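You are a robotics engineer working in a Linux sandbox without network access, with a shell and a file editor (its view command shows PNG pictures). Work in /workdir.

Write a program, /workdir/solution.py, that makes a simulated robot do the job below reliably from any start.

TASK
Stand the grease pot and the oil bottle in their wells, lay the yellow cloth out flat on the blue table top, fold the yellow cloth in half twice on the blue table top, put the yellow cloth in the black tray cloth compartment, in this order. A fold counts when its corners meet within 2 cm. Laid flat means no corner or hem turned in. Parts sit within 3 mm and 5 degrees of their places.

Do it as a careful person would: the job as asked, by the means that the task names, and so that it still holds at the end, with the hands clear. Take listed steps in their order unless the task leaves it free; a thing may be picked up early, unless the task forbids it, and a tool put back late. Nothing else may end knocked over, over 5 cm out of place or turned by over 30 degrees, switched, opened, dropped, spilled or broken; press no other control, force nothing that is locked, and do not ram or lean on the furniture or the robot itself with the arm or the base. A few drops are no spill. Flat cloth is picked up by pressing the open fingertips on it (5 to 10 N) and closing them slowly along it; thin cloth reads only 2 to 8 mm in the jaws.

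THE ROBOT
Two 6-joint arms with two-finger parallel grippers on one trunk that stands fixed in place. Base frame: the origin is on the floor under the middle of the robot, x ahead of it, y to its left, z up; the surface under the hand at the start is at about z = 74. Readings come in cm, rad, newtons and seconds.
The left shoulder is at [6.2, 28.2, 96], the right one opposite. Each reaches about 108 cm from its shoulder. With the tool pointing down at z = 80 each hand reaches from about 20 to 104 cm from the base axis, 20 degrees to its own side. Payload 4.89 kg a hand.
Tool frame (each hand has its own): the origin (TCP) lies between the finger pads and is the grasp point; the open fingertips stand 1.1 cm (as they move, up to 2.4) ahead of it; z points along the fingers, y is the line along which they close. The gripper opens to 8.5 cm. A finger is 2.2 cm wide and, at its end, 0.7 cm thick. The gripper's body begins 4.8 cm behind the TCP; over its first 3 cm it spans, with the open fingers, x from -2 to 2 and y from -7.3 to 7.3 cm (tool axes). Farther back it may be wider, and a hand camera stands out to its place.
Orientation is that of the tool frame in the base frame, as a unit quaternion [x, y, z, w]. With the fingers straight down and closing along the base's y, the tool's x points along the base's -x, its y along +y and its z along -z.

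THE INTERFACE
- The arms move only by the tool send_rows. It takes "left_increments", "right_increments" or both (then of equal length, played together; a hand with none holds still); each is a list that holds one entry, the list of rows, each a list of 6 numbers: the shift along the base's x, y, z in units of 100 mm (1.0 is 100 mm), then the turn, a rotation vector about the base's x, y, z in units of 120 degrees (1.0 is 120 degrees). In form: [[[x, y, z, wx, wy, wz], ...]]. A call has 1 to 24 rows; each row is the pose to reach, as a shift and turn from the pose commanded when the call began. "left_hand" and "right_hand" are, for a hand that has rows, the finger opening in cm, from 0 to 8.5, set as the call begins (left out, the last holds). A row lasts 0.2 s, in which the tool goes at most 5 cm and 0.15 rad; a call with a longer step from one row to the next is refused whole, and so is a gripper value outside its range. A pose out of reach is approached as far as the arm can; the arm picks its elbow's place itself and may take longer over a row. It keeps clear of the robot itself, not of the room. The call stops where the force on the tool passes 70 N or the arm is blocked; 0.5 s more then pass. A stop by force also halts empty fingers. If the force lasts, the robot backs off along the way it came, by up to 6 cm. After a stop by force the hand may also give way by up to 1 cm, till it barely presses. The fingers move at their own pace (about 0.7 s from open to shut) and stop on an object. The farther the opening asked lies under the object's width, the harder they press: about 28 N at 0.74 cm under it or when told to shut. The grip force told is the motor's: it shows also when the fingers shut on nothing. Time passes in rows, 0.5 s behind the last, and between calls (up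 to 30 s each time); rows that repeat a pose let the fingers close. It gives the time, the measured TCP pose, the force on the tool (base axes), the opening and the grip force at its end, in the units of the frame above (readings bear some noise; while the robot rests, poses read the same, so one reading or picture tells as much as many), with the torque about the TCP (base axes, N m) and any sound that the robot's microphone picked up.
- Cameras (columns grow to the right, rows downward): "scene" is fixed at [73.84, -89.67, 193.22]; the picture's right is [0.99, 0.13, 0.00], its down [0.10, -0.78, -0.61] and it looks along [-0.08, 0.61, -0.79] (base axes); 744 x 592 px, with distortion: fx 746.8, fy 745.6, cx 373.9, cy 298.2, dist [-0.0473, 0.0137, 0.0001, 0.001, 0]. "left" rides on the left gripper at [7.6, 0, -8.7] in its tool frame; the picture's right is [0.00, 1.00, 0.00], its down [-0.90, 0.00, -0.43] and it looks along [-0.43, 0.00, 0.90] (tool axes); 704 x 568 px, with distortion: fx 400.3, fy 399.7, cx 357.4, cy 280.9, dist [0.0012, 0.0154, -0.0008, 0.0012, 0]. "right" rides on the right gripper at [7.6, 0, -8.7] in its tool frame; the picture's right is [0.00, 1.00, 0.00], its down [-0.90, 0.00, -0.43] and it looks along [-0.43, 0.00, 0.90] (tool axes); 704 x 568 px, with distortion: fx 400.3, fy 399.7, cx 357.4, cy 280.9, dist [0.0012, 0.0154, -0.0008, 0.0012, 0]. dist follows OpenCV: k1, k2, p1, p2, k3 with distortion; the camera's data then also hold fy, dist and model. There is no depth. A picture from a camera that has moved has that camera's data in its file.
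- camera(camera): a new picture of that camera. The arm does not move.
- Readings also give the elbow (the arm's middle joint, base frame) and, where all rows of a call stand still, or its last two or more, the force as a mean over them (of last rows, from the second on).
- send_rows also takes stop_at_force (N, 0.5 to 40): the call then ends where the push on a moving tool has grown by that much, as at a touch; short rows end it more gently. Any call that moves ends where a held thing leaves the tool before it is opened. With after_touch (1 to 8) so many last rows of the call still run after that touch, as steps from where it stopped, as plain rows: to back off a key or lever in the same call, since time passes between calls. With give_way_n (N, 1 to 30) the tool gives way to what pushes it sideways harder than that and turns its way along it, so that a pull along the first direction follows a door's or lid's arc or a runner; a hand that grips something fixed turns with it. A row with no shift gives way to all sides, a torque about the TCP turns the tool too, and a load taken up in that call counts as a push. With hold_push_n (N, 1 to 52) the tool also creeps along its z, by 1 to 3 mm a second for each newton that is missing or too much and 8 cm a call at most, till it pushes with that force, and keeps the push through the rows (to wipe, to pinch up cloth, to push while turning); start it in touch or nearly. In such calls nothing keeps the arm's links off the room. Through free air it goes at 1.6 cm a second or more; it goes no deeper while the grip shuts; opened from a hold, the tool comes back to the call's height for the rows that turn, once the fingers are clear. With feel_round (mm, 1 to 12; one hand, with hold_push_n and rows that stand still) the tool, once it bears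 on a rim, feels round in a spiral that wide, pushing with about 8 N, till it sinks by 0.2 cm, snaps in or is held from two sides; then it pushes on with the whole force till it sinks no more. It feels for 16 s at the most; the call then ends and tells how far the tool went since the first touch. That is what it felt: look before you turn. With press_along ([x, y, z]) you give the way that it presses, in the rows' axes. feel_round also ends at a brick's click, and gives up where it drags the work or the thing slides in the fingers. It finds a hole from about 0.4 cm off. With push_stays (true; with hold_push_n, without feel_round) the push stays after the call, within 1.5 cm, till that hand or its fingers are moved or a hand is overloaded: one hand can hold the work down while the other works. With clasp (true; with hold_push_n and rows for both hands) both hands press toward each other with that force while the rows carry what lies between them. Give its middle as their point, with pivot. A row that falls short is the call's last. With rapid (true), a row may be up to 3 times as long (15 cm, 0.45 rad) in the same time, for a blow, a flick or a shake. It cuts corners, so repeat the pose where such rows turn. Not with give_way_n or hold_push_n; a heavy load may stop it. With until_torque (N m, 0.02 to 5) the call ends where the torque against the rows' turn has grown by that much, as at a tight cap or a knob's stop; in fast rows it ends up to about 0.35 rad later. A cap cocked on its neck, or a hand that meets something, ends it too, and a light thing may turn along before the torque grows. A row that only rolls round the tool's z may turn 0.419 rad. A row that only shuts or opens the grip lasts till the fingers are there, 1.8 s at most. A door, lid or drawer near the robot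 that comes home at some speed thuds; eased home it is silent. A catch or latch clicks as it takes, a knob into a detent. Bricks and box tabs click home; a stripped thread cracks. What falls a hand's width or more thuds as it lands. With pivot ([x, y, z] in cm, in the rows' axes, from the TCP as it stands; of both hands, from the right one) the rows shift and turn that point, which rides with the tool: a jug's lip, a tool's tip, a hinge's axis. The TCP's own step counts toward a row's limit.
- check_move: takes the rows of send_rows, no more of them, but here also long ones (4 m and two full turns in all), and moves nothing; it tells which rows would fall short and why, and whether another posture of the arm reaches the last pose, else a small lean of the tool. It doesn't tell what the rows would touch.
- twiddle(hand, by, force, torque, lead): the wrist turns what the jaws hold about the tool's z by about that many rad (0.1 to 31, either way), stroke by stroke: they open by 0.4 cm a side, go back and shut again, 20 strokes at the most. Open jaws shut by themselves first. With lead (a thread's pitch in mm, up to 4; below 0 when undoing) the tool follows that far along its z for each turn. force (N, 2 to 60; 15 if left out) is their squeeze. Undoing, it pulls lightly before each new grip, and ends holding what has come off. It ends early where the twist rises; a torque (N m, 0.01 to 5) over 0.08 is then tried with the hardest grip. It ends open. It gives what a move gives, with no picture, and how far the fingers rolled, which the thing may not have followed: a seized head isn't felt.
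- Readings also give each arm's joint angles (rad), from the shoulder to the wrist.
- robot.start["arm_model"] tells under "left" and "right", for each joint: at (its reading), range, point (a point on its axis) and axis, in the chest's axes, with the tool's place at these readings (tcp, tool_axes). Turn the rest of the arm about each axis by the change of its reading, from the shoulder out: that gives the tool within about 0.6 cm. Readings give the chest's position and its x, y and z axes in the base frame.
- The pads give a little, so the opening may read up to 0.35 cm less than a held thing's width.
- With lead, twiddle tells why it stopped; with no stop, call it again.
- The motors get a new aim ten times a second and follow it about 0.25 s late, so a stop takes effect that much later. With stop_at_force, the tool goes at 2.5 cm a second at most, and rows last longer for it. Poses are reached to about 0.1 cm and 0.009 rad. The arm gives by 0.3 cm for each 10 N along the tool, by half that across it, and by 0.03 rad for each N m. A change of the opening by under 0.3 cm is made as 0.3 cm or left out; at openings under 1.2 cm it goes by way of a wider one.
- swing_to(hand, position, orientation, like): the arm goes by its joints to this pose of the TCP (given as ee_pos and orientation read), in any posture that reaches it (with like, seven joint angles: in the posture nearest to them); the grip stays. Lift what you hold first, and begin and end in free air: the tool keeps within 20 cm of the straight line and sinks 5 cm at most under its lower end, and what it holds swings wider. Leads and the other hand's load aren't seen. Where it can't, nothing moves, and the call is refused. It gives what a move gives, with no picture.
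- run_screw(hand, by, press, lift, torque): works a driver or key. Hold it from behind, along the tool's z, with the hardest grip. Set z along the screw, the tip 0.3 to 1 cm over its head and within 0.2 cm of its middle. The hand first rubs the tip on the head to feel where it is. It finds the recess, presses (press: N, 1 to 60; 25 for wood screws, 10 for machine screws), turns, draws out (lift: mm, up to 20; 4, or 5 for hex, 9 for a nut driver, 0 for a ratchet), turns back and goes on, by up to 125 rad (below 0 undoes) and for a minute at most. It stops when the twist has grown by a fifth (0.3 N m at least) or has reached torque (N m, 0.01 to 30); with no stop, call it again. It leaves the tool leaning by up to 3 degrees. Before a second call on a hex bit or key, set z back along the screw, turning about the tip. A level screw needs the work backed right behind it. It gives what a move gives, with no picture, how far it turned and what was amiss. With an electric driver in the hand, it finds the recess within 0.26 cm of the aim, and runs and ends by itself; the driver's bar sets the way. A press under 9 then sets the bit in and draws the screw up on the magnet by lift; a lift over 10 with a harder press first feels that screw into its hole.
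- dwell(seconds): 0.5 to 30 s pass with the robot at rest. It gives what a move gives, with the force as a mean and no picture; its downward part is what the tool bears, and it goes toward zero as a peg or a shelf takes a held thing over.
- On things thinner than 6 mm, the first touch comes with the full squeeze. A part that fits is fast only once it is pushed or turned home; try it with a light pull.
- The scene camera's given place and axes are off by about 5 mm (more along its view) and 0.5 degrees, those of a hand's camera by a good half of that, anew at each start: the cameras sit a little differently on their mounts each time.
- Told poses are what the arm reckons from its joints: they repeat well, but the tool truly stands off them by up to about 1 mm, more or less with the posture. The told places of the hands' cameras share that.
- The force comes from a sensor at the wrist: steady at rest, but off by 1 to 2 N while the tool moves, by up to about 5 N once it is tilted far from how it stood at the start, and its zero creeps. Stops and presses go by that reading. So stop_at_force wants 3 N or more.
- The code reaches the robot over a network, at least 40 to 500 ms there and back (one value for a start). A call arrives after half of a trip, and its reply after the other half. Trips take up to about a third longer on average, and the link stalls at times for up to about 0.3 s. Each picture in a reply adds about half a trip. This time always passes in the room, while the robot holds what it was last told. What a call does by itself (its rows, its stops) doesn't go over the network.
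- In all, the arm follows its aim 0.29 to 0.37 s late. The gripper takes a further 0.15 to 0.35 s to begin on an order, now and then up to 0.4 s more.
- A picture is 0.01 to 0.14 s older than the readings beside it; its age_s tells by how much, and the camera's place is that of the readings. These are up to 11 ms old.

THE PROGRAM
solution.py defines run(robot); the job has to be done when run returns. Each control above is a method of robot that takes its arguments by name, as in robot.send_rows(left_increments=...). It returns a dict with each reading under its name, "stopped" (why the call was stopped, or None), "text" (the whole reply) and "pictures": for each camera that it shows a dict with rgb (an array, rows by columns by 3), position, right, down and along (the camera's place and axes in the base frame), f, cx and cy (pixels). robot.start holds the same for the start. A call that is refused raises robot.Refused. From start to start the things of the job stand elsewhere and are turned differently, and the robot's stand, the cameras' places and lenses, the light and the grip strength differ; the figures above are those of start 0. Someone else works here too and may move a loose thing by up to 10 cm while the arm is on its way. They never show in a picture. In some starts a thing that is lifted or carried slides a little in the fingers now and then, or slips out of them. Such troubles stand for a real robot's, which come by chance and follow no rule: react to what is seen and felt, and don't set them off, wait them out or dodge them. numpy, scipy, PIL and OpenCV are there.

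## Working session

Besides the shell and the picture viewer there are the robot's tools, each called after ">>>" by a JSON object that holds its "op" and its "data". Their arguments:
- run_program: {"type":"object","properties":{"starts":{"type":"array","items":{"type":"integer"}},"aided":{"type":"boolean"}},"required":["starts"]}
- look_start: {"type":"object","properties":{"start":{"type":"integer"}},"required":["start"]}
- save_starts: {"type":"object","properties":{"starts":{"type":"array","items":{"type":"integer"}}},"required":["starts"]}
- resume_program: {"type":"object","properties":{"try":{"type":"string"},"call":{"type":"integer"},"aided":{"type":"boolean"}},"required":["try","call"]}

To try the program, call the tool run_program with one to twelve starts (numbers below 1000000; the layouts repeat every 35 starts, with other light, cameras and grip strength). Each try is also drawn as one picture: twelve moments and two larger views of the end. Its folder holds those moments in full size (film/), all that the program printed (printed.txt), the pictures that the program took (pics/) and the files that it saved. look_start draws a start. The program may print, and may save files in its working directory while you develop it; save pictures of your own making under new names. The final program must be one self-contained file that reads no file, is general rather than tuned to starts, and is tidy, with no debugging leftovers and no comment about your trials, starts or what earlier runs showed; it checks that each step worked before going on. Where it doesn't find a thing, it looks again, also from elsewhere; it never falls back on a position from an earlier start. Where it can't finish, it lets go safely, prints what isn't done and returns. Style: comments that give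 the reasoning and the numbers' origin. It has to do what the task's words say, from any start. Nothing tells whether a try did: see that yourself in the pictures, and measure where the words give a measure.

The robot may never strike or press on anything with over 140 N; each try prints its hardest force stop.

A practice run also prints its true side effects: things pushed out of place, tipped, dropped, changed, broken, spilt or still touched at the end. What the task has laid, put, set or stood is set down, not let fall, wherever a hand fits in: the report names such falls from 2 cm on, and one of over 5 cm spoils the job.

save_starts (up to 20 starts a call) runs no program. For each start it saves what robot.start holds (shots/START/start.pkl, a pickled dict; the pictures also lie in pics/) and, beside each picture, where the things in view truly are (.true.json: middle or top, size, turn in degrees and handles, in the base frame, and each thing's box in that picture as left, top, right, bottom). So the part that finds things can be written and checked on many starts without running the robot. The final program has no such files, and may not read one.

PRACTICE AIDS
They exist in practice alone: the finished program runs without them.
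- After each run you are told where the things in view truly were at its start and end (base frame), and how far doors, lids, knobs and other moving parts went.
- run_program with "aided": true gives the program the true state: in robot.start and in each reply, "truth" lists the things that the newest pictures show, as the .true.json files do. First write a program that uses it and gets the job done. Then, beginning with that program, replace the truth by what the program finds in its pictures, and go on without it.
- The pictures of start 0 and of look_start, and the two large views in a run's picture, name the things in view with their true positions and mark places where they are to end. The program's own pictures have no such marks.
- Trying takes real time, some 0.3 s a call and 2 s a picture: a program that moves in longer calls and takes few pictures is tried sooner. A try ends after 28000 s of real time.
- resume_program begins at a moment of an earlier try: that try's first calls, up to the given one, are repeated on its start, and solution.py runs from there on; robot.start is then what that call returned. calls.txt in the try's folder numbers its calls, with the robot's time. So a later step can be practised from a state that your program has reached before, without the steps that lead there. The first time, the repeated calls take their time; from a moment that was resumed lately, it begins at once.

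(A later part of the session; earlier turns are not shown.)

View /workdir/tmp/m.jpg

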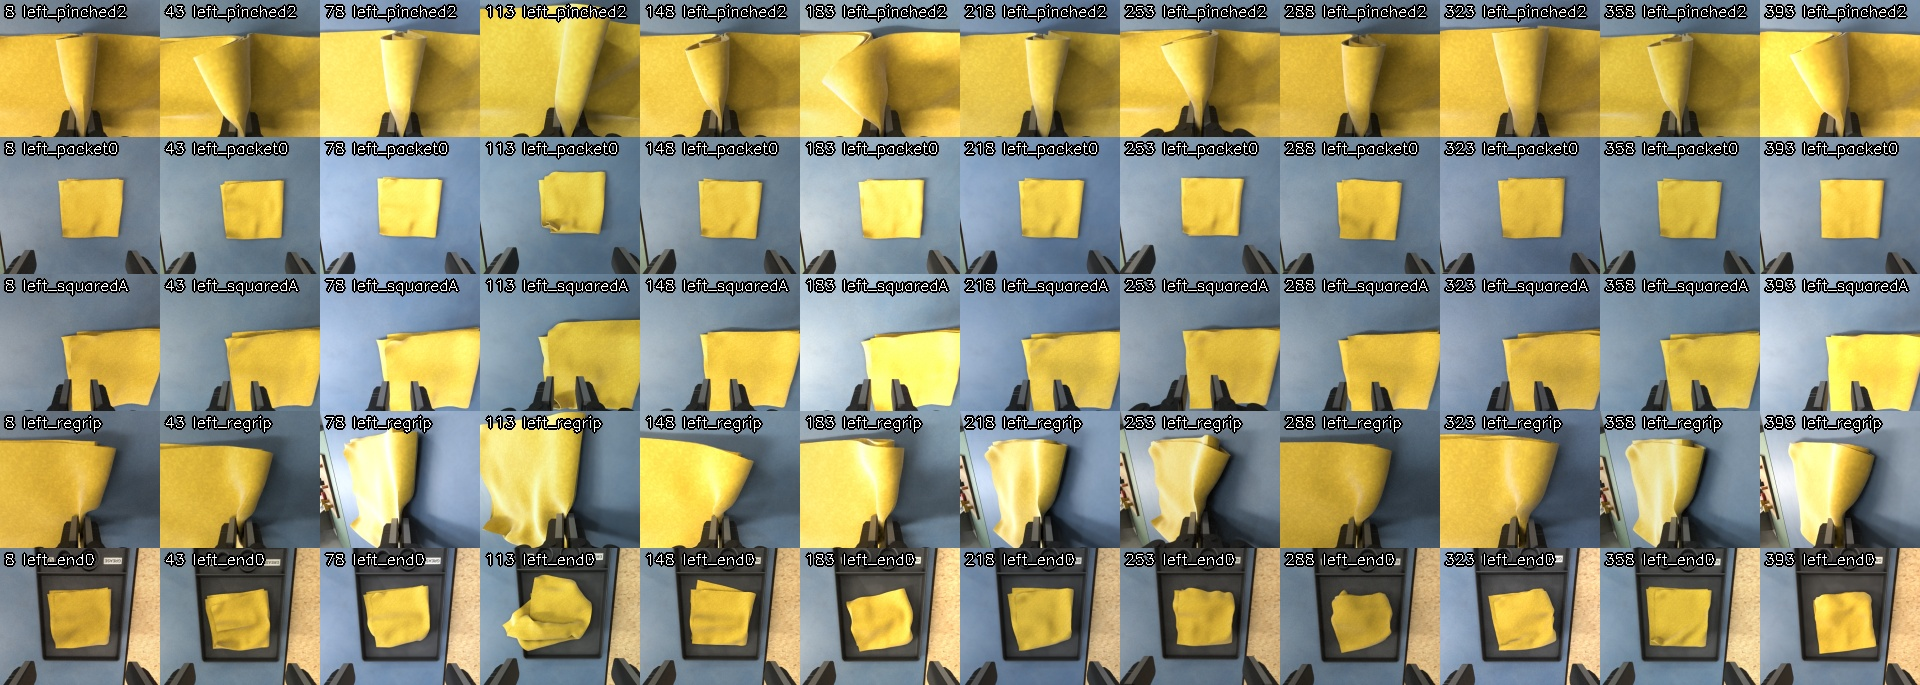

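```bash
cd /workdir && ls && ls dev tools && wc -l dev/*.py && cat dev/a_core.py
```

```text
dev
pics
runs
shots
solution.py
start0
tmp
tools
dev:
a_core.py
dbg.py
e1.py
e10.py
e11.py
e12.py
e2.py
e3.py
e4.py
e5.py
e6.py
e7.py
e8.py
e9.py
explib.py
x_common.py

tools:
mock.py
mont.py
pk.py
rows.py
st.py
  239 dev/a_core.py
   39 dev/dbg.py
   32 dev/e1.py
   38 dev/e10.py
   37 dev/e11.py
   43 dev/e12.py
   29 dev/e2.py
   15 dev/e3.py
   25 dev/e4.py
   15 dev/e5.py
   49 dev/e6.py
   98 dev/e7.py
   42 dev/e8.py
   59 dev/e9.py
   74 dev/explib.py
  212 dev/x_common.py
 1046 total
import itertools

import cv2
import numpy as np
from scipy.optimize import least_squares
from scipy.spatial.transform import Rotation

HANDS = ("left", "right")
SIDE = {"left": 1.0, "right": -1.0}
UP = np.array([0.0, 0.0, 1.0])


class Trouble(Exception):
    """A step cannot be finished; the message says why."""


# ---------------------------------------------------------------------------
# Geometry. Lengths are in cm and angles in rad, in the base frame.
# A hand's pose is [x, y, z, yaw, lean x, lean y]: the place of the shut
# fingertips, the turn about the vertical, and the way in which the fingers
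# lean off the vertical, times the angle. At yaw 0 the jaws close along y and
# the hand's camera is on the robot's side of the fingers.
# ---------------------------------------------------------------------------

TIP = 2.45  # shut fingertips ahead of the TCP (robot data; a touch reads the same)
FINGERS_DOWN = np.diag([-1.0, 1.0, -1.0])


def unit(v):
    return np.asarray(v, float) / max(np.linalg.norm(v), 1e-9)


def dist(a, b):
    return float(np.linalg.norm(np.subtract(a, b)))


def heading(v):
    return float(np.arctan2(v[1], v[0]))


def towards(angle):
    return np.array([np.cos(angle), np.sin(angle)])


def left_of(v):
    return np.array([-v[1], v[0]])


def wrap(angle, period=2 * np.pi):
    return (angle + period / 2) % period - period / 2


def pose(xy, z, yaw=0.0, lean=(0.0, 0.0)):
    return np.array([xy[0], xy[1], z, yaw, lean[0], lean[1]], float)


def raised(p, by):
    return p + [0, 0, by, 0, 0, 0]


def axes_of(p):
    """The tool's axes at pose p, as columns."""
    lean = cv2.Rodrigues(np.array([p[5], -p[4], 0.0]))[0]
    return lean @ cv2.Rodrigues(UP * p[3])[0] @ FINGERS_DOWN


def tcp_of(p):
    return p[:3] - TIP * axes_of(p)[:, 2]


def between(a, b, count):
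    """count poses from a (left out) to b."""
    return [a + (b - a) * k / count for k in range(1, count + 1)]


# ---------------------------------------------------------------------------
# The arms' shape, to choose poses that are in reach and clear of each other,
# the table and the wall. The lengths are those of robot.start["arm_model"].
# ---------------------------------------------------------------------------

ARM_FOOT = np.array([6.0, 42.0, 96.0])  # left arm's first axis, at shoulder height
SHOULDER_IN, WRIST_IN = 13.8, 13.3      # offsets out of the arm's plane
UPPER_ARM, FOREARM, WRIST_LINK, WRIST_TO_TCP = 42.5, 39.2, 10.0, 24.2
LONGEST = 80.0     # of 81.7 stretched out; beyond it the elbow has to race
ROLL_LIMIT = 2.9   # the last joint ends at 3.05


class Arm:
    """One arm's posture (elbow up, as it starts) with its hand at pose p."""

    def __init__(self, hand, p):
        side, tool = SIDE[hand], axes_of(p)
        foot = ARM_FOOT * [1, side, 1]
        tcp = p[:3] - TIP * tool[:, 2]
        wrist = tcp - WRIST_TO_TCP * tool[:, 2]
        span = max(dist(wrist[:2], foot[:2]), WRIST_IN + 1)
        self.bearing = heading(wrist - foot) + side * np.arcsin(WRIST_IN / span)
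        ahead = np.append(towards(self.bearing), 0)
        across = np.append(left_of(ahead), 0)
        link = unit(np.cross(tool[:, 2], across))
        inner = wrist - WRIST_LINK * link
        outer = inner + side * WRIST_IN * across
        self.stretch = dist(outer, foot)
        cosine = (UPPER_ARM**2 + self.stretch**2 - FOREARM**2) / (2 * UPPER_ARM * self.stretch)
        rise = np.arctan2(outer[2] - foot[2], (outer - foot) @ ahead) + np.arccos(np.clip(cosine, -1, 1))
        elbow = foot + UPPER_ARM * (np.cos(rise) * ahead + np.sin(rise) * UP)
        inwards = -side * SHOULDER_IN * across
        self.fits = 22 < self.stretch <= LONGEST and abs(p[3] - self.bearing) < ROLL_LIMIT

        def on_tool(x, y, z):
            return tcp + tool @ [x, y, z]

        # Rods (from, to, radius); the joints' housings overhang by about 2 cm.
        self.rods = [
            (foot + inwards, elbow + inwards, 6.5),
            (elbow, outer, 5.0),
            (outer + 2 * side * across, inner, 5.0),
            (inner - 2 * link, wrist, 5.0),
            (wrist - 2 * tool[:, 2], on_tool(0, 0, -10), 4.5),
            (on_tool(0, 0, -11), on_tool(7.6, 0, -9.7), 2.8),  # camera
            (on_tool(0, -5, -6), on_tool(0, 5, -6), 2.3),      # knuckles
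        ]

    def balls(self):
        """The rods as rows of (x, y, z, radius)."""
        rows = []
        for a, b, radius in self.rods:
            along = np.linspace(0, 1, int(dist(a, b) / 4) + 2)[:, None]
            rows.append(np.column_stack([a + along * (b - a), np.full(len(along), radius)]))
        return np.vstack(rows)


def clearance(left, right):
    """The least gap between the two arms at these poses."""
    a, b = Arm("left", left).balls(), Arm("right", right).balls()
    gaps = np.linalg.norm(a[:, None, :3] - b[None, :, :3], axis=2) - a[:, None, 3] - b[None, :, 3]
    return float(gaps.min())


def within_reach(hand, p, along=None, most=1.0):
    """p, leaning outwards by as little as brings it into reach.

    A lean pulls the wrist back towards the shoulder. With along (a unit
    vector), the fingers lean only along that line.
    """
    outwards = unit(p[:2] - ARM_FOOT[:2] * [1, SIDE[hand]])
    way = outwards if along is None else along * np.sign(along @ outwards)
    for angle in np.arange(0, most + 0.01, 0.04):
        leaning = p + np.r_[0, 0, 0, 0, angle * way]
        if Arm(hand, leaning).stretch <= LONGEST - 0.5:
            break
    return leaning


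# ---------------------------------------------------------------------------
# Moving and feeling
# ---------------------------------------------------------------------------

ROW_TURN = 0.13  # rad in a row, of the 0.15 allowed
OPEN = 8.5


class Body:
    """The robot's controls, in terms of poses."""

    def __init__(self, robot):
        self.robot = robot
        self.readings = robot.start

    def at(self, hand):
        tool = Rotation.from_quat(self.readings[hand + "_orientation"]).as_matrix()
        fingers = tool[:, 2]
        lean = unit(fingers[:2]) * np.arccos(np.clip(-fingers[2], -1, 1))
        upright = cv2.Rodrigues(np.array([-lean[1], lean[0], 0.0]))[0] @ tool
        tip = np.array(self.readings[hand + "_ee_pos"]) + TIP * fingers
        p = pose(tip, tip[2], heading(-upright[:, 0]), lean)
        bearing = Arm(hand, p).bearing
        p[3] = bearing + wrap(p[3] - bearing)  # the side on which the last joint stands
        return p

    def gap(self, hand):
        return self.readings[hand + "_finger_gap"]

    def force(self, hand):
        return np.array(self.readings[hand + "_contact_force"])

    def send(self, rows, jaws=None, **options):
        for hand, hand_rows in rows.items():
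            options[hand + "_increments"] = [hand_rows]
            if jaws and hand in jaws:
                options[hand + "_hand"] = float(np.clip(jaws[hand], 0, OPEN))
        self.readings = self.robot.send_rows(**options)

    def stay(self, hands, rows=1, jaws=None, **options):
        self.send({hand: [[0.0] * 6] * rows for hand in hands}, jaws, **options)

    def set_jaws(self, jaws):
        self.stay(list(jaws), 1, jaws)

    def follow(self, paths, speed=4.5, jaws=None, **options):
        """Takes each hand through its poses (equally many for both), at speed cm a row.

        Tells whether the hands arrived without a stop.
        """
        paths = {hand: np.array([self.at(hand), *poses]) for hand, poses in paths.items()}
        costs = []
        for path in paths.values():
            steps = np.diff(path, axis=0)
            turns = np.linalg.norm(steps[:, 3:], axis=1)
            shifts = np.linalg.norm(steps[:, :3], axis=1) + TIP * np.linalg.norm(steps[:, 4:], axis=1)
            costs.append(np.maximum(shifts / speed, turns / ROW_TURN))
        marks = np.r_[0, np.cumsum(np.max(costs, axis=0) + 1e-6)]
        count = int(np.ceil(marks[-1]))
        samples = np.linspace(0, marks[-1], count + 1)[1:]
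        for part in np.array_split(samples, int(np.ceil(count / 24))):
            rows, goals = {}, {}
            for hand, path in paths.items():
                now = self.at(hand)
                poses = np.column_stack([np.interp(part, marks, column) for column in path.T])
                rows[hand] = [self.row(now, p) for p in poses]
                goals[hand] = poses[-1]
            self.send(rows, jaws, **options)
            short = any(dist(self.at(hand)[:3], goal[:3]) > 1.0 or abs(self.at(hand)[3] - goal[3]) > 0.1
                        for hand, goal in goals.items())
            if self.readings["stopped"] or short:
                return False
        return True

    def move(self, goals, speed=4.5, jaws=None, **options):
        return self.follow({hand: [p] for hand, p in goals.items()}, speed, jaws, **options)

    @staticmethod
    def row(start, goal):
        """A row of send_rows: its units are 10 cm and 120 degrees."""
        turn = Rotation.from_matrix(axes_of(goal) @ axes_of(start).T).as_rotvec()
        return [*map(float, (tcp_of(goal) - tcp_of(start)) / 10), *map(float, turn / np.radians(120))]

    def picture(self, camera):
        return self.robot.camera(camera=camera)["pictures"][camera]
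```

```bash
cd /workdir && cat dev/dbg.py dev/x_common.py dev/e12.py
```

```text
# ---- development only -------------------------------------------------------
import os, pickle, time
_T0 = time.time(); _N = [0]; TRUTH = {}
def START(): return int(os.getcwd().split('start')[-1].split('_')[0])
def _remember(reply):
    for t in reply.get('truth') or []: TRUTH[t['name']] = t
def cloth_truth():
    c = TRUTH.get('yellow cloth')
    return None if c is None else (c['own_corners'], c['lies_open'], c['top_z'])
def corner_gaps():
    c = np.array(TRUTH['yellow cloth']['own_corners'])
    return {f'{i}{j}': round(dist(c[i], c[j]), 1) for i in range(4) for j in range(i + 1, 4)}
_LOG = open('log.txt', 'w')
def log(*a): print(*a, file=_LOG, flush=True)
_print = print
def print(*a, **k):
    if 'file' not in k: _print(*a, file=_LOG, flush=True)
    _print(*a, **k)
_send, _picture = Body.send, Body.picture
def send(self, rows, jaws=None, **options):
    _send(self, rows, jaws, **options)
    L = self.readings; _N[0] += 1
    s = ' | '.join(f"{h[0]} {np.round(self.at(h), 2).tolist()} F{L[h+'_contact_force']} g{L[h+'_finger_gap']}/{L[h+'_grasp_force']}" for h in rows)
    log(f"   #{_N[0]} [{time.time()-_T0:5.0f}] t={L['time_s']} n={len(next(iter(rows.values())))} {jaws or ''} {options or ''} {s}", (L['stopped'] or '')[:110])
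    extra = [l for l in L['text'].split('\n') if not l.startswith(('time_s', 'left_', 'right_', 'chest', 'left joints', 'right joints', 'truth')) and l.strip() and l != L['stopped']]
    extra = [l for l in extra if not l.startswith('stops so far')]
    if extra: log('      TEXT:', ' / '.join(extra)[:500])
def picture(self, camera, tag=''):
    r = self.robot.camera(camera=camera); _N[0] += 1
    TRUTH.pop('yellow cloth', None); _remember(r)
    P = r['pictures'][camera]
    rec = dict(pic={k: v for k, v in P.items() if k != 'rgb'}, png=cv2.imencode('.png', np.asarray(P['rgb'], np.uint8))[1], truth=r.get('truth'), reply={k: v for k, v in self.readings.items() if k not in ('pictures', 'truth', 'text')})
    if not tag:
        import inspect
        tag = '-'.join(f.function for f in inspect.stack()[1:4] if f.function not in ('view', 'run', '<module>', '<dictcomp>', '<listcomp>'))
    pickle.dump(rec, open(f'p{_N[0]:03d}_{camera}_{tag}.pkl', 'wb'))
    log(f'   #{_N[0]} PIC {camera} {tag}', cloth_truth() or '')
    return P
Body.send, Body.picture = send, picture
Z = 74.0
PARK = {'left': pose((35, 42), 105, 0.3), 'right': pose((35, -42), 105, -0.3)}
X = np.array([1.0, 0])
def own():
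    return np.array(TRUTH['yellow cloth']['own_corners'])
def look(b, h, xy, tag, z=108, multi=True):
    o = 'left' if h == 'right' else 'right'
    offs = [(0, 0), (0, -12), (0, 12), (-12, 0)] if multi else [(0, 0)]
    for k, (dx, dy) in enumerate(offs):
        b.move({h: within_reach(h, pose((xy[0] + 2 + dx, xy[1] + dy), z, 0, (-0.2 - dx / 60, 0))), o: PARK[o]}, jaws={h: OPEN})
        b.picture(h, tag + str(k))
def pinch(b, G, gap=3.0, push=6, pics=False, mode=0):
    b.move({h: raised(p, 12) for h, p in G.items()}, jaws={h: gap for h in G})
    for h in G: b.picture(h, 'hover')
    b.move({h: raised(p, 1.0) for h, p in G.items()})
    b.move({h: raised(p, -1) for h, p in G.items()}, speed=0.5, stop_at_force=4)
    if len(G) > 1: b.stay(list(G), 2, hold_push_n=push)
    if mode == 0:
        b.stay(list(G), 3, {h: 0 for h in G}, hold_push_n=push)
    elif mode == 1:
        b.stay(list(G), 3, {h: 1.3 for h in G}, hold_push_n=push)
        b.stay(list(G), 1, {h: 0 for h in G})
    else:
        b.stay(list(G), 1, {h: 0 for h in G})
    log('  pinch', mode, [(b.gap(h), b.readings[h + '_grasp_force'], b.force(h)[2]) for h in G], b.readings['time_s'])
    if pics:
        for h in G: b.picture(h, 'pinched')
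def closing(v, prefer):
    "yaw at which the jaws close along v, nearest to prefer"
    return prefer + wrap(heading(v) - np.pi / 2 - prefer, np.pi)
def spread(b, P, C, bulk, W, x_end, mode=0, drag=38, lean=0.3, height=1.0, press=False, flap=0, gap=3.0):
    "P: two points, C: their inward directions"
    best = None
    for order in ((0, 1), (1, 0)):
        e = unit(P[order[0]] - P[order[1]]); th = wrap(np.pi / 2 - heading(e))
        n = left_of(e) * np.sign(left_of(e) @ (bulk - P[0]))
        for flips in itertools.product((-1, 0, 1), repeat=2):
            G = {}; Y = {}; cost = abs(th); ok = True
            for h, k, f in zip(HANDS, order, flips):
                y0 = closing(C[k], 0) + f * np.pi
                G[h] = within_reach(h, pose(P[k], Z, y0), along=towards(y0), most=0.5)
                Y[h] = y0 + wrap(heading(n) - heading(C[k])) + th
                a = Arm(h, G[h]); a2 = Arm(h, pose((x_end, W + SIDE[h] * 14), Z, Y[h]))
                ok &= a.fits and abs(Y[h] - a2.bearing) < 2.8
                cost += 0.3 * abs(y0 - a.bearing) + 0.5 * abs(Y[h] + SIDE[h] * 1.57) + 3 * np.linalg.norm(G[h][4:])
            if ok and clearance(G['left'], G['right']) > 1.5 and (best is None or cost < best[0]): best = cost, G, Y, th
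    cost, G, Y, th = best
    pinch(b, G, gap=gap, mode=mode)
    L, R = b.at('left'), b.at('right')
    d = dist(L[:2], R[:2]); mid = (L[:2] + R[:2]) / 2
    def both(x, z, w, lean=0.0):
        return {h: within_reach(h, pose((x, W + SIDE[h] * w / 2), z, Y[h], (lean, 0)), along=X) for h in HANDS}
    xs = x_end + drag
    path = {h: [] for h in HANDS}
    for t in np.linspace(0, 1, 9)[1:]:
        s = np.clip((t - 0.25) / 0.75, 0, 1)
        m = mid + s * (np.array([xs - 8, W]) - mid); e = towards(np.pi / 2 - th * (1 - s))
        for h in HANDS:
            path[h].append(within_reach(h, pose(m + SIDE[h] * e * (d - 2 * min(1, 4 * t)) / 2, Z + 36 * min(1, t * 1.6), G[h][3] + s * (Y[h] - G[h][3]))))
    b.follow(path, speed=3)
    b.move(both(xs - 8, Z + 36, 44), speed=0.5, stop_at_force=4)
    w = dist(b.at('left')[:2], b.at('right')[:2]); log('  TAUT', round(w, 1), round(d, 1), [b.gap(h) for h in HANDS])
    b.picture('scene', 'taut')
    w -= 0.8
    b.move(both(xs, Z + 33, w), speed=2)
    Q = [both(xs - 5, Z + 27, w, 0.1), both(x_end + 6, Z + 4, w, lean), both(x_end, Z + height, w, lean)]
    if flap: Q = Q[:1] + [both(x_end + 2, Z + flap + 3, w, 0), both(x_end - 1, Z + flap + 0.7, w - 0.5, -0.3), both(x_end, Z + 0.5 * flap + 0.4, w - 1.0, -0.3), both(x_end + 0.3, Z + 0.25, w - 1.2, 0)]
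    b.follow({h: [p[h] for p in Q] for h in HANDS}, speed=2.5)
    if flap: b.stay(HANDS, 2, hold_push_n=3)
    R = {h: b.at(h) for h in HANDS}
    b.set_jaws({h: gap for h in HANDS})
    b.move({h: raised(R[h], 6) for h in HANDS}); b.picture('right', 'released'); log('REL', own().tolist())
    if press:
        b.move({h: pose(R[h][:2], Z + 3, R[h][3]) for h in HANDS}, jaws={h: 0 for h in HANDS})
        b.move({h: pose(R[h][:2], Z - 0.5, R[h][3]) for h in HANDS}, speed=0.5, stop_at_force=4)
        b.move({h: raised(R[h], 6) for h in HANDS}); b.picture('right', 'pressed'); log('PRESSED', own().tolist())
    b.move({h: raised(R[h], 15) for h in HANDS})
    return w
def table():
    return np.array(TRUTH['black tray']['centre'][:2]) + [16, -23.5] if 'black tray' in TRUTH else np.array(TRUTH['blue table top']['top'][:2])
def tips(idx):
    "for corners idx: height and how far each is short of the place where the flat cloth would have it"
    c = own(); out = []
    for k in idx:
        nb = [j for j in ((k + 1) % 4, (k + 3) % 4) if j not in idx][0]
        out.append((round(c[k, 2] - 74.1, 1), round(dist(c[k, :2], c[nb, :2]), 1)))
    return out, round(dist(c[idx[0], :2], c[idx[1], :2]), 1), TRUTH['yellow cloth']['lies_open']
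def relay(b, W, x_end, far=True, gap=2.2, depth=1.7, side=1.4, height=1.0, lean=0.3, slack=0.8, iron=0):
    c = own(); order = np.argsort(c[:, 0]); idx = list(order[2:] if far else order[:2])
    idx.sort(key=lambda k: -c[k, 1]); m = c[:, :2].mean(0)
    e = unit(c[idx[0], :2] - c[idx[1], :2]); n = left_of(e) * np.sign(left_of(e) @ (m - c[idx[0], :2]))
    G = {}
    for h, k in zip(HANDS, idx):
        y = closing(n, -SIDE[h] * 1.57)
        G[h] = pose(c[k, :2] - SIDE[h] * side * e + (depth - gap / 2) * n, Z, y)
    pinch(b, G, gap=gap, mode=2, push=5)
    d = dist(G['left'][:2], G['right'][:2])
    def both(x, z, w, lean=0.0):
        return {h: within_reach(h, pose((x, W + SIDE[h] * w / 2), z, -SIDE[h] * 1.57, (lean, 0)), along=X) for h in HANDS}
    w = d - slack; xs = x_end + 38; x0 = G['left'][0]
    Q = [both(x0 + n[0] * 3, Z + 8, w), both(x0 + n[0] * 8, Z + 25, w), both(xs - 3, Z + 35, w), both(xs, Z + 33, w)]
    b.follow({h: [p[h] for p in Q] for h in HANDS}, speed=3)
    Q = [both(xs - 5, Z + 27, w, 0.15), both(x_end + 6, Z + 3 + height, w, lean), both(x_end, Z + height, w, lean)]
    if flap: Q = Q[:1] + [both(x_end + 2, Z + flap + 3, w, 0), both(x_end - 1, Z + flap + 0.7, w - 0.5, -0.3), both(x_end, Z + 0.5 * flap + 0.4, w - 1.0, -0.3), both(x_end + 0.3, Z + 0.25, w - 1.2, 0)]
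    b.follow({h: [p[h] for p in Q] for h in HANDS}, speed=2.5)
    if flap: b.stay(HANDS, 2, hold_push_n=3)
    b.picture('right', 'held'); print('  held', tips(idx))
    P = {h: b.at(h) for h in HANDS}
    b.set_jaws({h: 2.0 for h in HANDS})
    b.follow({h: [P[h] + [-3, 0, 0.7, 0, 0, 0], P[h] + [-3, 0, 5, 0, 0, 0], pose(P[h][:2] + [2, 0], Z + 7, P[h][3])] for h in HANDS}, speed=2)
    for h in HANDS: b.picture(h, 'released')
    print('  released', tips(idx))
    c = own()
    if iron:
        b.set_jaws({h: 0 for h in HANDS})
        paths = {}
        for h, k in zip(HANDS, idx):
            q = c[k, :2]; y = -SIDE[h] * 1.57
            if iron == 1:   # level stroke outwards, just over the cloth
                a = q + [4, -SIDE[h] * 0.9]; z = q + [-2.5, -SIDE[h] * 0.9]
                paths[h] = [pose(a, Z + 3, y), pose(a, Z + 0.35, y), pose(z, Z + 0.35, y), pose(z, Z + 4, y)]
            elif iron == 2:  # slanting down onto the tip
                a = q + [2.5, -SIDE[h] * 0.9]; z = q + [-0.4, -SIDE[h] * 0.9]
                paths[h] = [pose(a, Z + 3, y), pose(a, Z + 1.4, y), pose(z + [0.4, 0], Z + 0.5, y), pose(z, Z + 0.0, y), pose(z, Z + 0.0, y), pose(z, Z + 4, y)]
            else:  # diagonal stroke, the hands pull against each other
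                a = q + [3, -SIDE[h] * 7]; z = q + [-1.2, SIDE[h] * 1.5]
                paths[h] = [pose(a, Z + 3, y), pose(a, Z + 0.3, y), pose(z, Z + 0.3, y), pose(z, Z + 4, y)]
        b.move({h: p[0] for h, p in paths.items()})
        b.follow({h: p[1:] for h, p in paths.items()}, speed=0.7)
        b.move({h: pose(c[k, :2], Z + 7, -SIDE[h] * 1.57) for h, k in zip(HANDS, idx)}, jaws={h: 3 for h in HANDS})
        for h in HANDS: b.picture(h, 'ironed')
        print('  ironed', iron, tips(idx), 'shift', np.round((own() - c)[[k for k in range(4) if k not in idx], 0], 1))
def first_lay(b, r=1.2, **k):
    tab = table(); W = tab[1] - 10; x_end = 46
    c = own(); m = np.array(TRUTH['yellow cloth']['centre'][:2])
    C = [unit(m - c[k, :2]) for k in (3, 2)]; P = [c[j, :2] + r * u for j, u in zip((3, 2), C)]
    spread(b, P, C, m, W, x_end, mode=2, **k)
    look(b, 'right', (x_end + 15, W), 'first', multi=False); log('FLAT', TRUTH['yellow cloth']['lies_open'], corner_gaps(), own().tolist())
    return W
def grab(b, G, gap, push=6):
    H = list(G)
    b.move({h: raised(p, 8) for h, p in G.items()}, jaws={h: gap for h in G})
    b.move({h: raised(p, 1.5) for h, p in G.items()})
    b.move({h: raised(p, -1) for h, p in G.items()}, speed=0.5, stop_at_force=4)
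    b.stay(H, 2, hold_push_n=push)
    b.stay(H, 1, {h: 0 for h in H})
    log('GRAB', [(b.gap(h), b.readings[h + '_grasp_force']) for h in H])
    return all(b.gap(h) > 0.08 for h in H)
def state(b, h, tag, xy=None):
    if xy is not None: look(b, h, xy, tag, z=98, multi=False)
    else: b.picture(h, tag)
    log('STATE', tag, corner_gaps(), own().tolist(), TRUTH['yellow cloth']['top_z'])
def put(b, n, opening=2.0, rise=0.7):
    H = list(n); P = {h: b.at(h) for h in H}
    b.set_jaws({h: opening for h in H})
    b.follow({h: [P[h] + [*(3.5 * n[h]), rise, 0, 0, 0], P[h] + [*(4 * n[h]), 8, 0, 0, 0]] for h in H}, speed=2)
def run(robot):
    try: main(robot)
    except Exception:
        import traceback; log(traceback.format_exc()); print('EXC', traceback.format_exc()[-120:])
def frame():
    c = own()[:, :2]; o = np.argsort(c[:, 0])
    return sorted(o[:2], key=lambda k: -c[k, 1]), sorted(o[2:], key=lambda k: -c[k, 1])
def drape(b, E, d, L, lean, height, floor=Z, run=7, tag='', over=2.5):
    "E: hand -> end place; the cloth hangs L under the tips"
    P = {h: b.at(h) for h in E}
    def at(back, z, l): return {h: pose(E[h] - back * d, floor + z, P[h][3], -l * d) for h in E}
    b.move({h: pose(P[h][:2], Z + L + over, P[h][3]) for h in E}, speed=1.5)
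    b.move(at(L + run, L + over, 0), speed=2); b.stay(list(E), 3)
    if tag: b.picture(list(E)[0], 'hang' + tag); stack('hang' + tag, ORDER)
    Q = [at(L + run - 2, L - 0.3, 0), at(L + run * 0.2, L - 2.5, 0.1 * lean), at(0.4 * L, 0.45 * L, 0.7 * lean), at(1.5, height + 1.2, lean), at(0, height, lean)]
    b.follow({h: [q[h] for q in Q] for h in E}, speed=1.5)

def sides():
    c = own(); D = lambda i, j: round(dist(c[i, :2], c[j, :2]), 1)
    return TRUTH['yellow cloth']['lies_open'], [D(0, 1), D(1, 2), D(2, 3), D(3, 0)], [D(0, 2), D(1, 3)], (c[:, 2] - 74.1).round(1).tolist()
def stack(tag, order):
    c = own(); m = c.mean(0); xy = max(dist(p[:2], q[:2]) for p in c for q in c)
    log('STACK', tag, '3d', max(corner_gaps().values()), 'xy', round(xy, 1), [(c[k] - [m[0], m[1], 74.1]).round(1).tolist() for k in order])
def short(gap): return 5.7 - np.sqrt(5.7**2 - max(gap / 2 - 0.5, 0)**2)
def gather(b, G, gap, push=6, step=1.0, anchor=None, top=1.5, shut=True, last=1.5):
    "anchor: hand -> direction of the finger that stays"
    H = list(G)
    b.move({h: raised(p, 8) for h, p in G.items()}, jaws={h: gap for h in G})
    b.move({h: raised(p, top - short(gap)) for h, p in G.items()})
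    b.move({h: raised(p, -1 - short(gap)) for h, p in G.items()}, speed=0.5, stop_at_force=4)
    b.stay(H, 2, hold_push_n=push)
    if step:
        n = int(np.ceil((gap - last) / step)); s = (gap - last) / n
        for k in range(n):
            g = gap - (k + 1) * s
            rows = {h: [[*(anchor[h] * s / 20 * t if anchor else (0, 0)), 0, 0, 0, 0] for t in (0.5, 1)] for h in H}
            b.send({h: [list(map(float, r)) for r in R] for h, R in rows.items()}, {h: g for h in H}, hold_push_n=push)
    if not shut: return
    b.stay(H, 1, {h: 0 for h in H})
    log('GATHER', gap, push, step, [(b.gap(h), b.readings[h + '_grasp_force']) for h in H])
def nudge(b, h, at, by, yaw):
    p = pose(at, Z, yaw)
    b.move({h: raised(p, 6)}, jaws={h: 0}); b.move({h: raised(p, 1.8)})
    b.move({h: raised(p, -1)}, speed=0.4, stop_at_force=3)
    b.move({h: b.at(h) + [*by, 0, 0, 0, 0]}, speed=0.4)
    b.move({h: raised(b.at(h), 8)})
ORDER = [0, 1, 2, 3]
def square(b, h, d, kind, tag):
    c = own()[ORDER]; along = c[:, :2] @ d; f = -left_of(d); by = along[3] - along.min()
    if by < 0.5: return
    edge = along.min() + {'fence': -0.15, 'pin': 0.45}[kind]; lean = {'fence': 0.08, 'pin': 0.04}[kind]; gap = by + 2.0
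    by = by + {'fence': 0.0, 'pin': -0.45}[kind]
    xy = (edge + gap / 2) * d + ((c[:, :2] @ f).max() + 2.5) * f
    p = pose(xy, c[:, 2].min() - 0.1, closing(d, 0), lean * d)
    gather(b, {h: p}, gap, 5, 0.6, {h: -d}, top=2.0, shut=False, last=gap - by)
    b.picture(h, 'squaring' + tag); b.move({h: raised(b.at(h), 10)}); b.picture(h, 'squared' + tag); log('SQUARE', kind, round(by, 1)); stack('sq' + tag, ORDER)
def main(robot):
    b = Body(robot); _remember(robot.start); v = (START() // 35) % 12
    W = first_lay(b, r=1.2, lean=0, height=0.6, press=True); log('LAID', sides())
    if TRUTH['yellow cloth']['lies_open'] < 0.9: return
    gap, side = 3.5, 4.5
    N, F = frame(); c = own()[:, :2]; ORDER[:] = (N[0], F[0], F[1], N[1])
    M = [(c[a] + c[f]) / 2 for a, f in zip(N, F)]; e = unit(M[0] - M[1]); n = -left_of(e)
    G = {h: pose(m - SIDE[h] * side * e, Z, closing(n, -SIDE[h] * 1.57)) for h, m in zip(HANDS, M)}
    gather(b, G, gap, 6, 0)
    drape(b, {h: G[h][:2] + 7 * n for h in HANDS}, n, 15.7 - gap / 2, 0.7, 1.5)
    put(b, {h: n for h in HANDS}, 1.4)
    look(b, 'right', (58, W), 'fold1', z=98, multi=False)
    c = own(); log('FOLD1', [(c[a] - c[f]).round(1).tolist() for a, f in zip(N, F)])
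    c = own()[:, :2]; A = (c[N[0]] + c[F[0]]) / 2; B = (c[N[1]] + c[F[1]]) / 2
    d = unit(A - B); f = -left_of(d)
    gap, push, step = 8, 7, 1.3; off = 7.5; pre = [2.5, 4.0][v % 2]; shift = [0, -0.5, -0.25][v % 3]
    b.move({'right': PARK['right']})
    G = {'left': pose((A + B) / 2 + off * f + shift * d, Z, closing(d, 0))}
    gather(b, G, gap, push, step, shut=False, last=gap - pre)
    b.move({'left': raised(b.at('left'), 1.5)}); b.set_jaws({'left': gap}); b.picture('left', 'pre2')
    b.move({'left': raised(G['left'], -1 - short(gap))}, speed=0.5, stop_at_force=4); b.stay(['left'], 2, hold_push_n=push)
    for g in np.linspace(gap, 1.5, 6)[1:]: b.stay(['left'], 2, {'left': g}, hold_push_n=push)
    b.set_jaws({'left': 0}); b.picture('left', 'pinched2')
    log('PULLED IN', pre, shift, [round((own()[k, :2] - c[k]) @ d, 1) for k in ORDER], b.gap('left'), b.readings['left_grasp_force'])
    E = G['left'][:2] + 4 * d; depth = (gap + pre) / 2 - 0.3
    drape(b, {'left': E}, d, 15.7 - depth, 0.6, 1.6, tag='2')
    put(b, {'left': d * 1.3}, 1.8)
    look(b, 'left', E - 6 * d, 'packet', z=98, multi=False); stack('fold2', ORDER)
    if max(corner_gaps().values()) > 6: return
    kind = ['fence', 'pin'][v // 6]
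    c = own()[:, :2]; edge = E + d * ((c.mean(0) - E) @ d + 15.6)
    square(b, 'left', d, kind, 'A')
    depth = 4.5; out = 1.5; lean = [0, 0.9][v // 2 % 2]; last = 1.6
    gather(b, {'left': pose(edge + (out - depth) / 2 * d, Z, G['left'][3])}, depth + out, 6, 0.8, {'left': -d}, top=2.5, shut=False, last=last)
    if lean:
        p = b.at('left'); r = last / 2 + 0.7
        b.follow({'left': [pose(p[:2] + d * (last / 2) * (1 - np.cos(a)), Z + 0.25 + r * np.sin(a), p[3], -a * d) for a in np.linspace(0, lean, 7)]}, speed=1)
    b.set_jaws({'left': 0}); b.picture('left', 'regrip'); log('REGRIP', lean, b.gap('left'), b.readings['left_grasp_force'])
    comp = table() + [-12.8, 23.5]; L = 15.7 - 3.5
    drape(b, {'left': comp + (L - 7.8 + 2.0) * d}, d, L, 0.6, 1.8, floor=Z + 0.4, run=4, over=5, tag='3')
    put(b, {'left': d * 0.6}, 2.0, 2.0)
    look(b, 'left', comp, 'end', z=98, multi=False); stack('end', ORDER); log('MARGIN', (own()[:, 1].min() - comp[1] + 10.3).round(1))
    if max(corner_gaps().values()) < 6 and own()[:, 1].min() - comp[1] + 10.3 > 2.0: square(b, 'left', d, kind, 'B')
```

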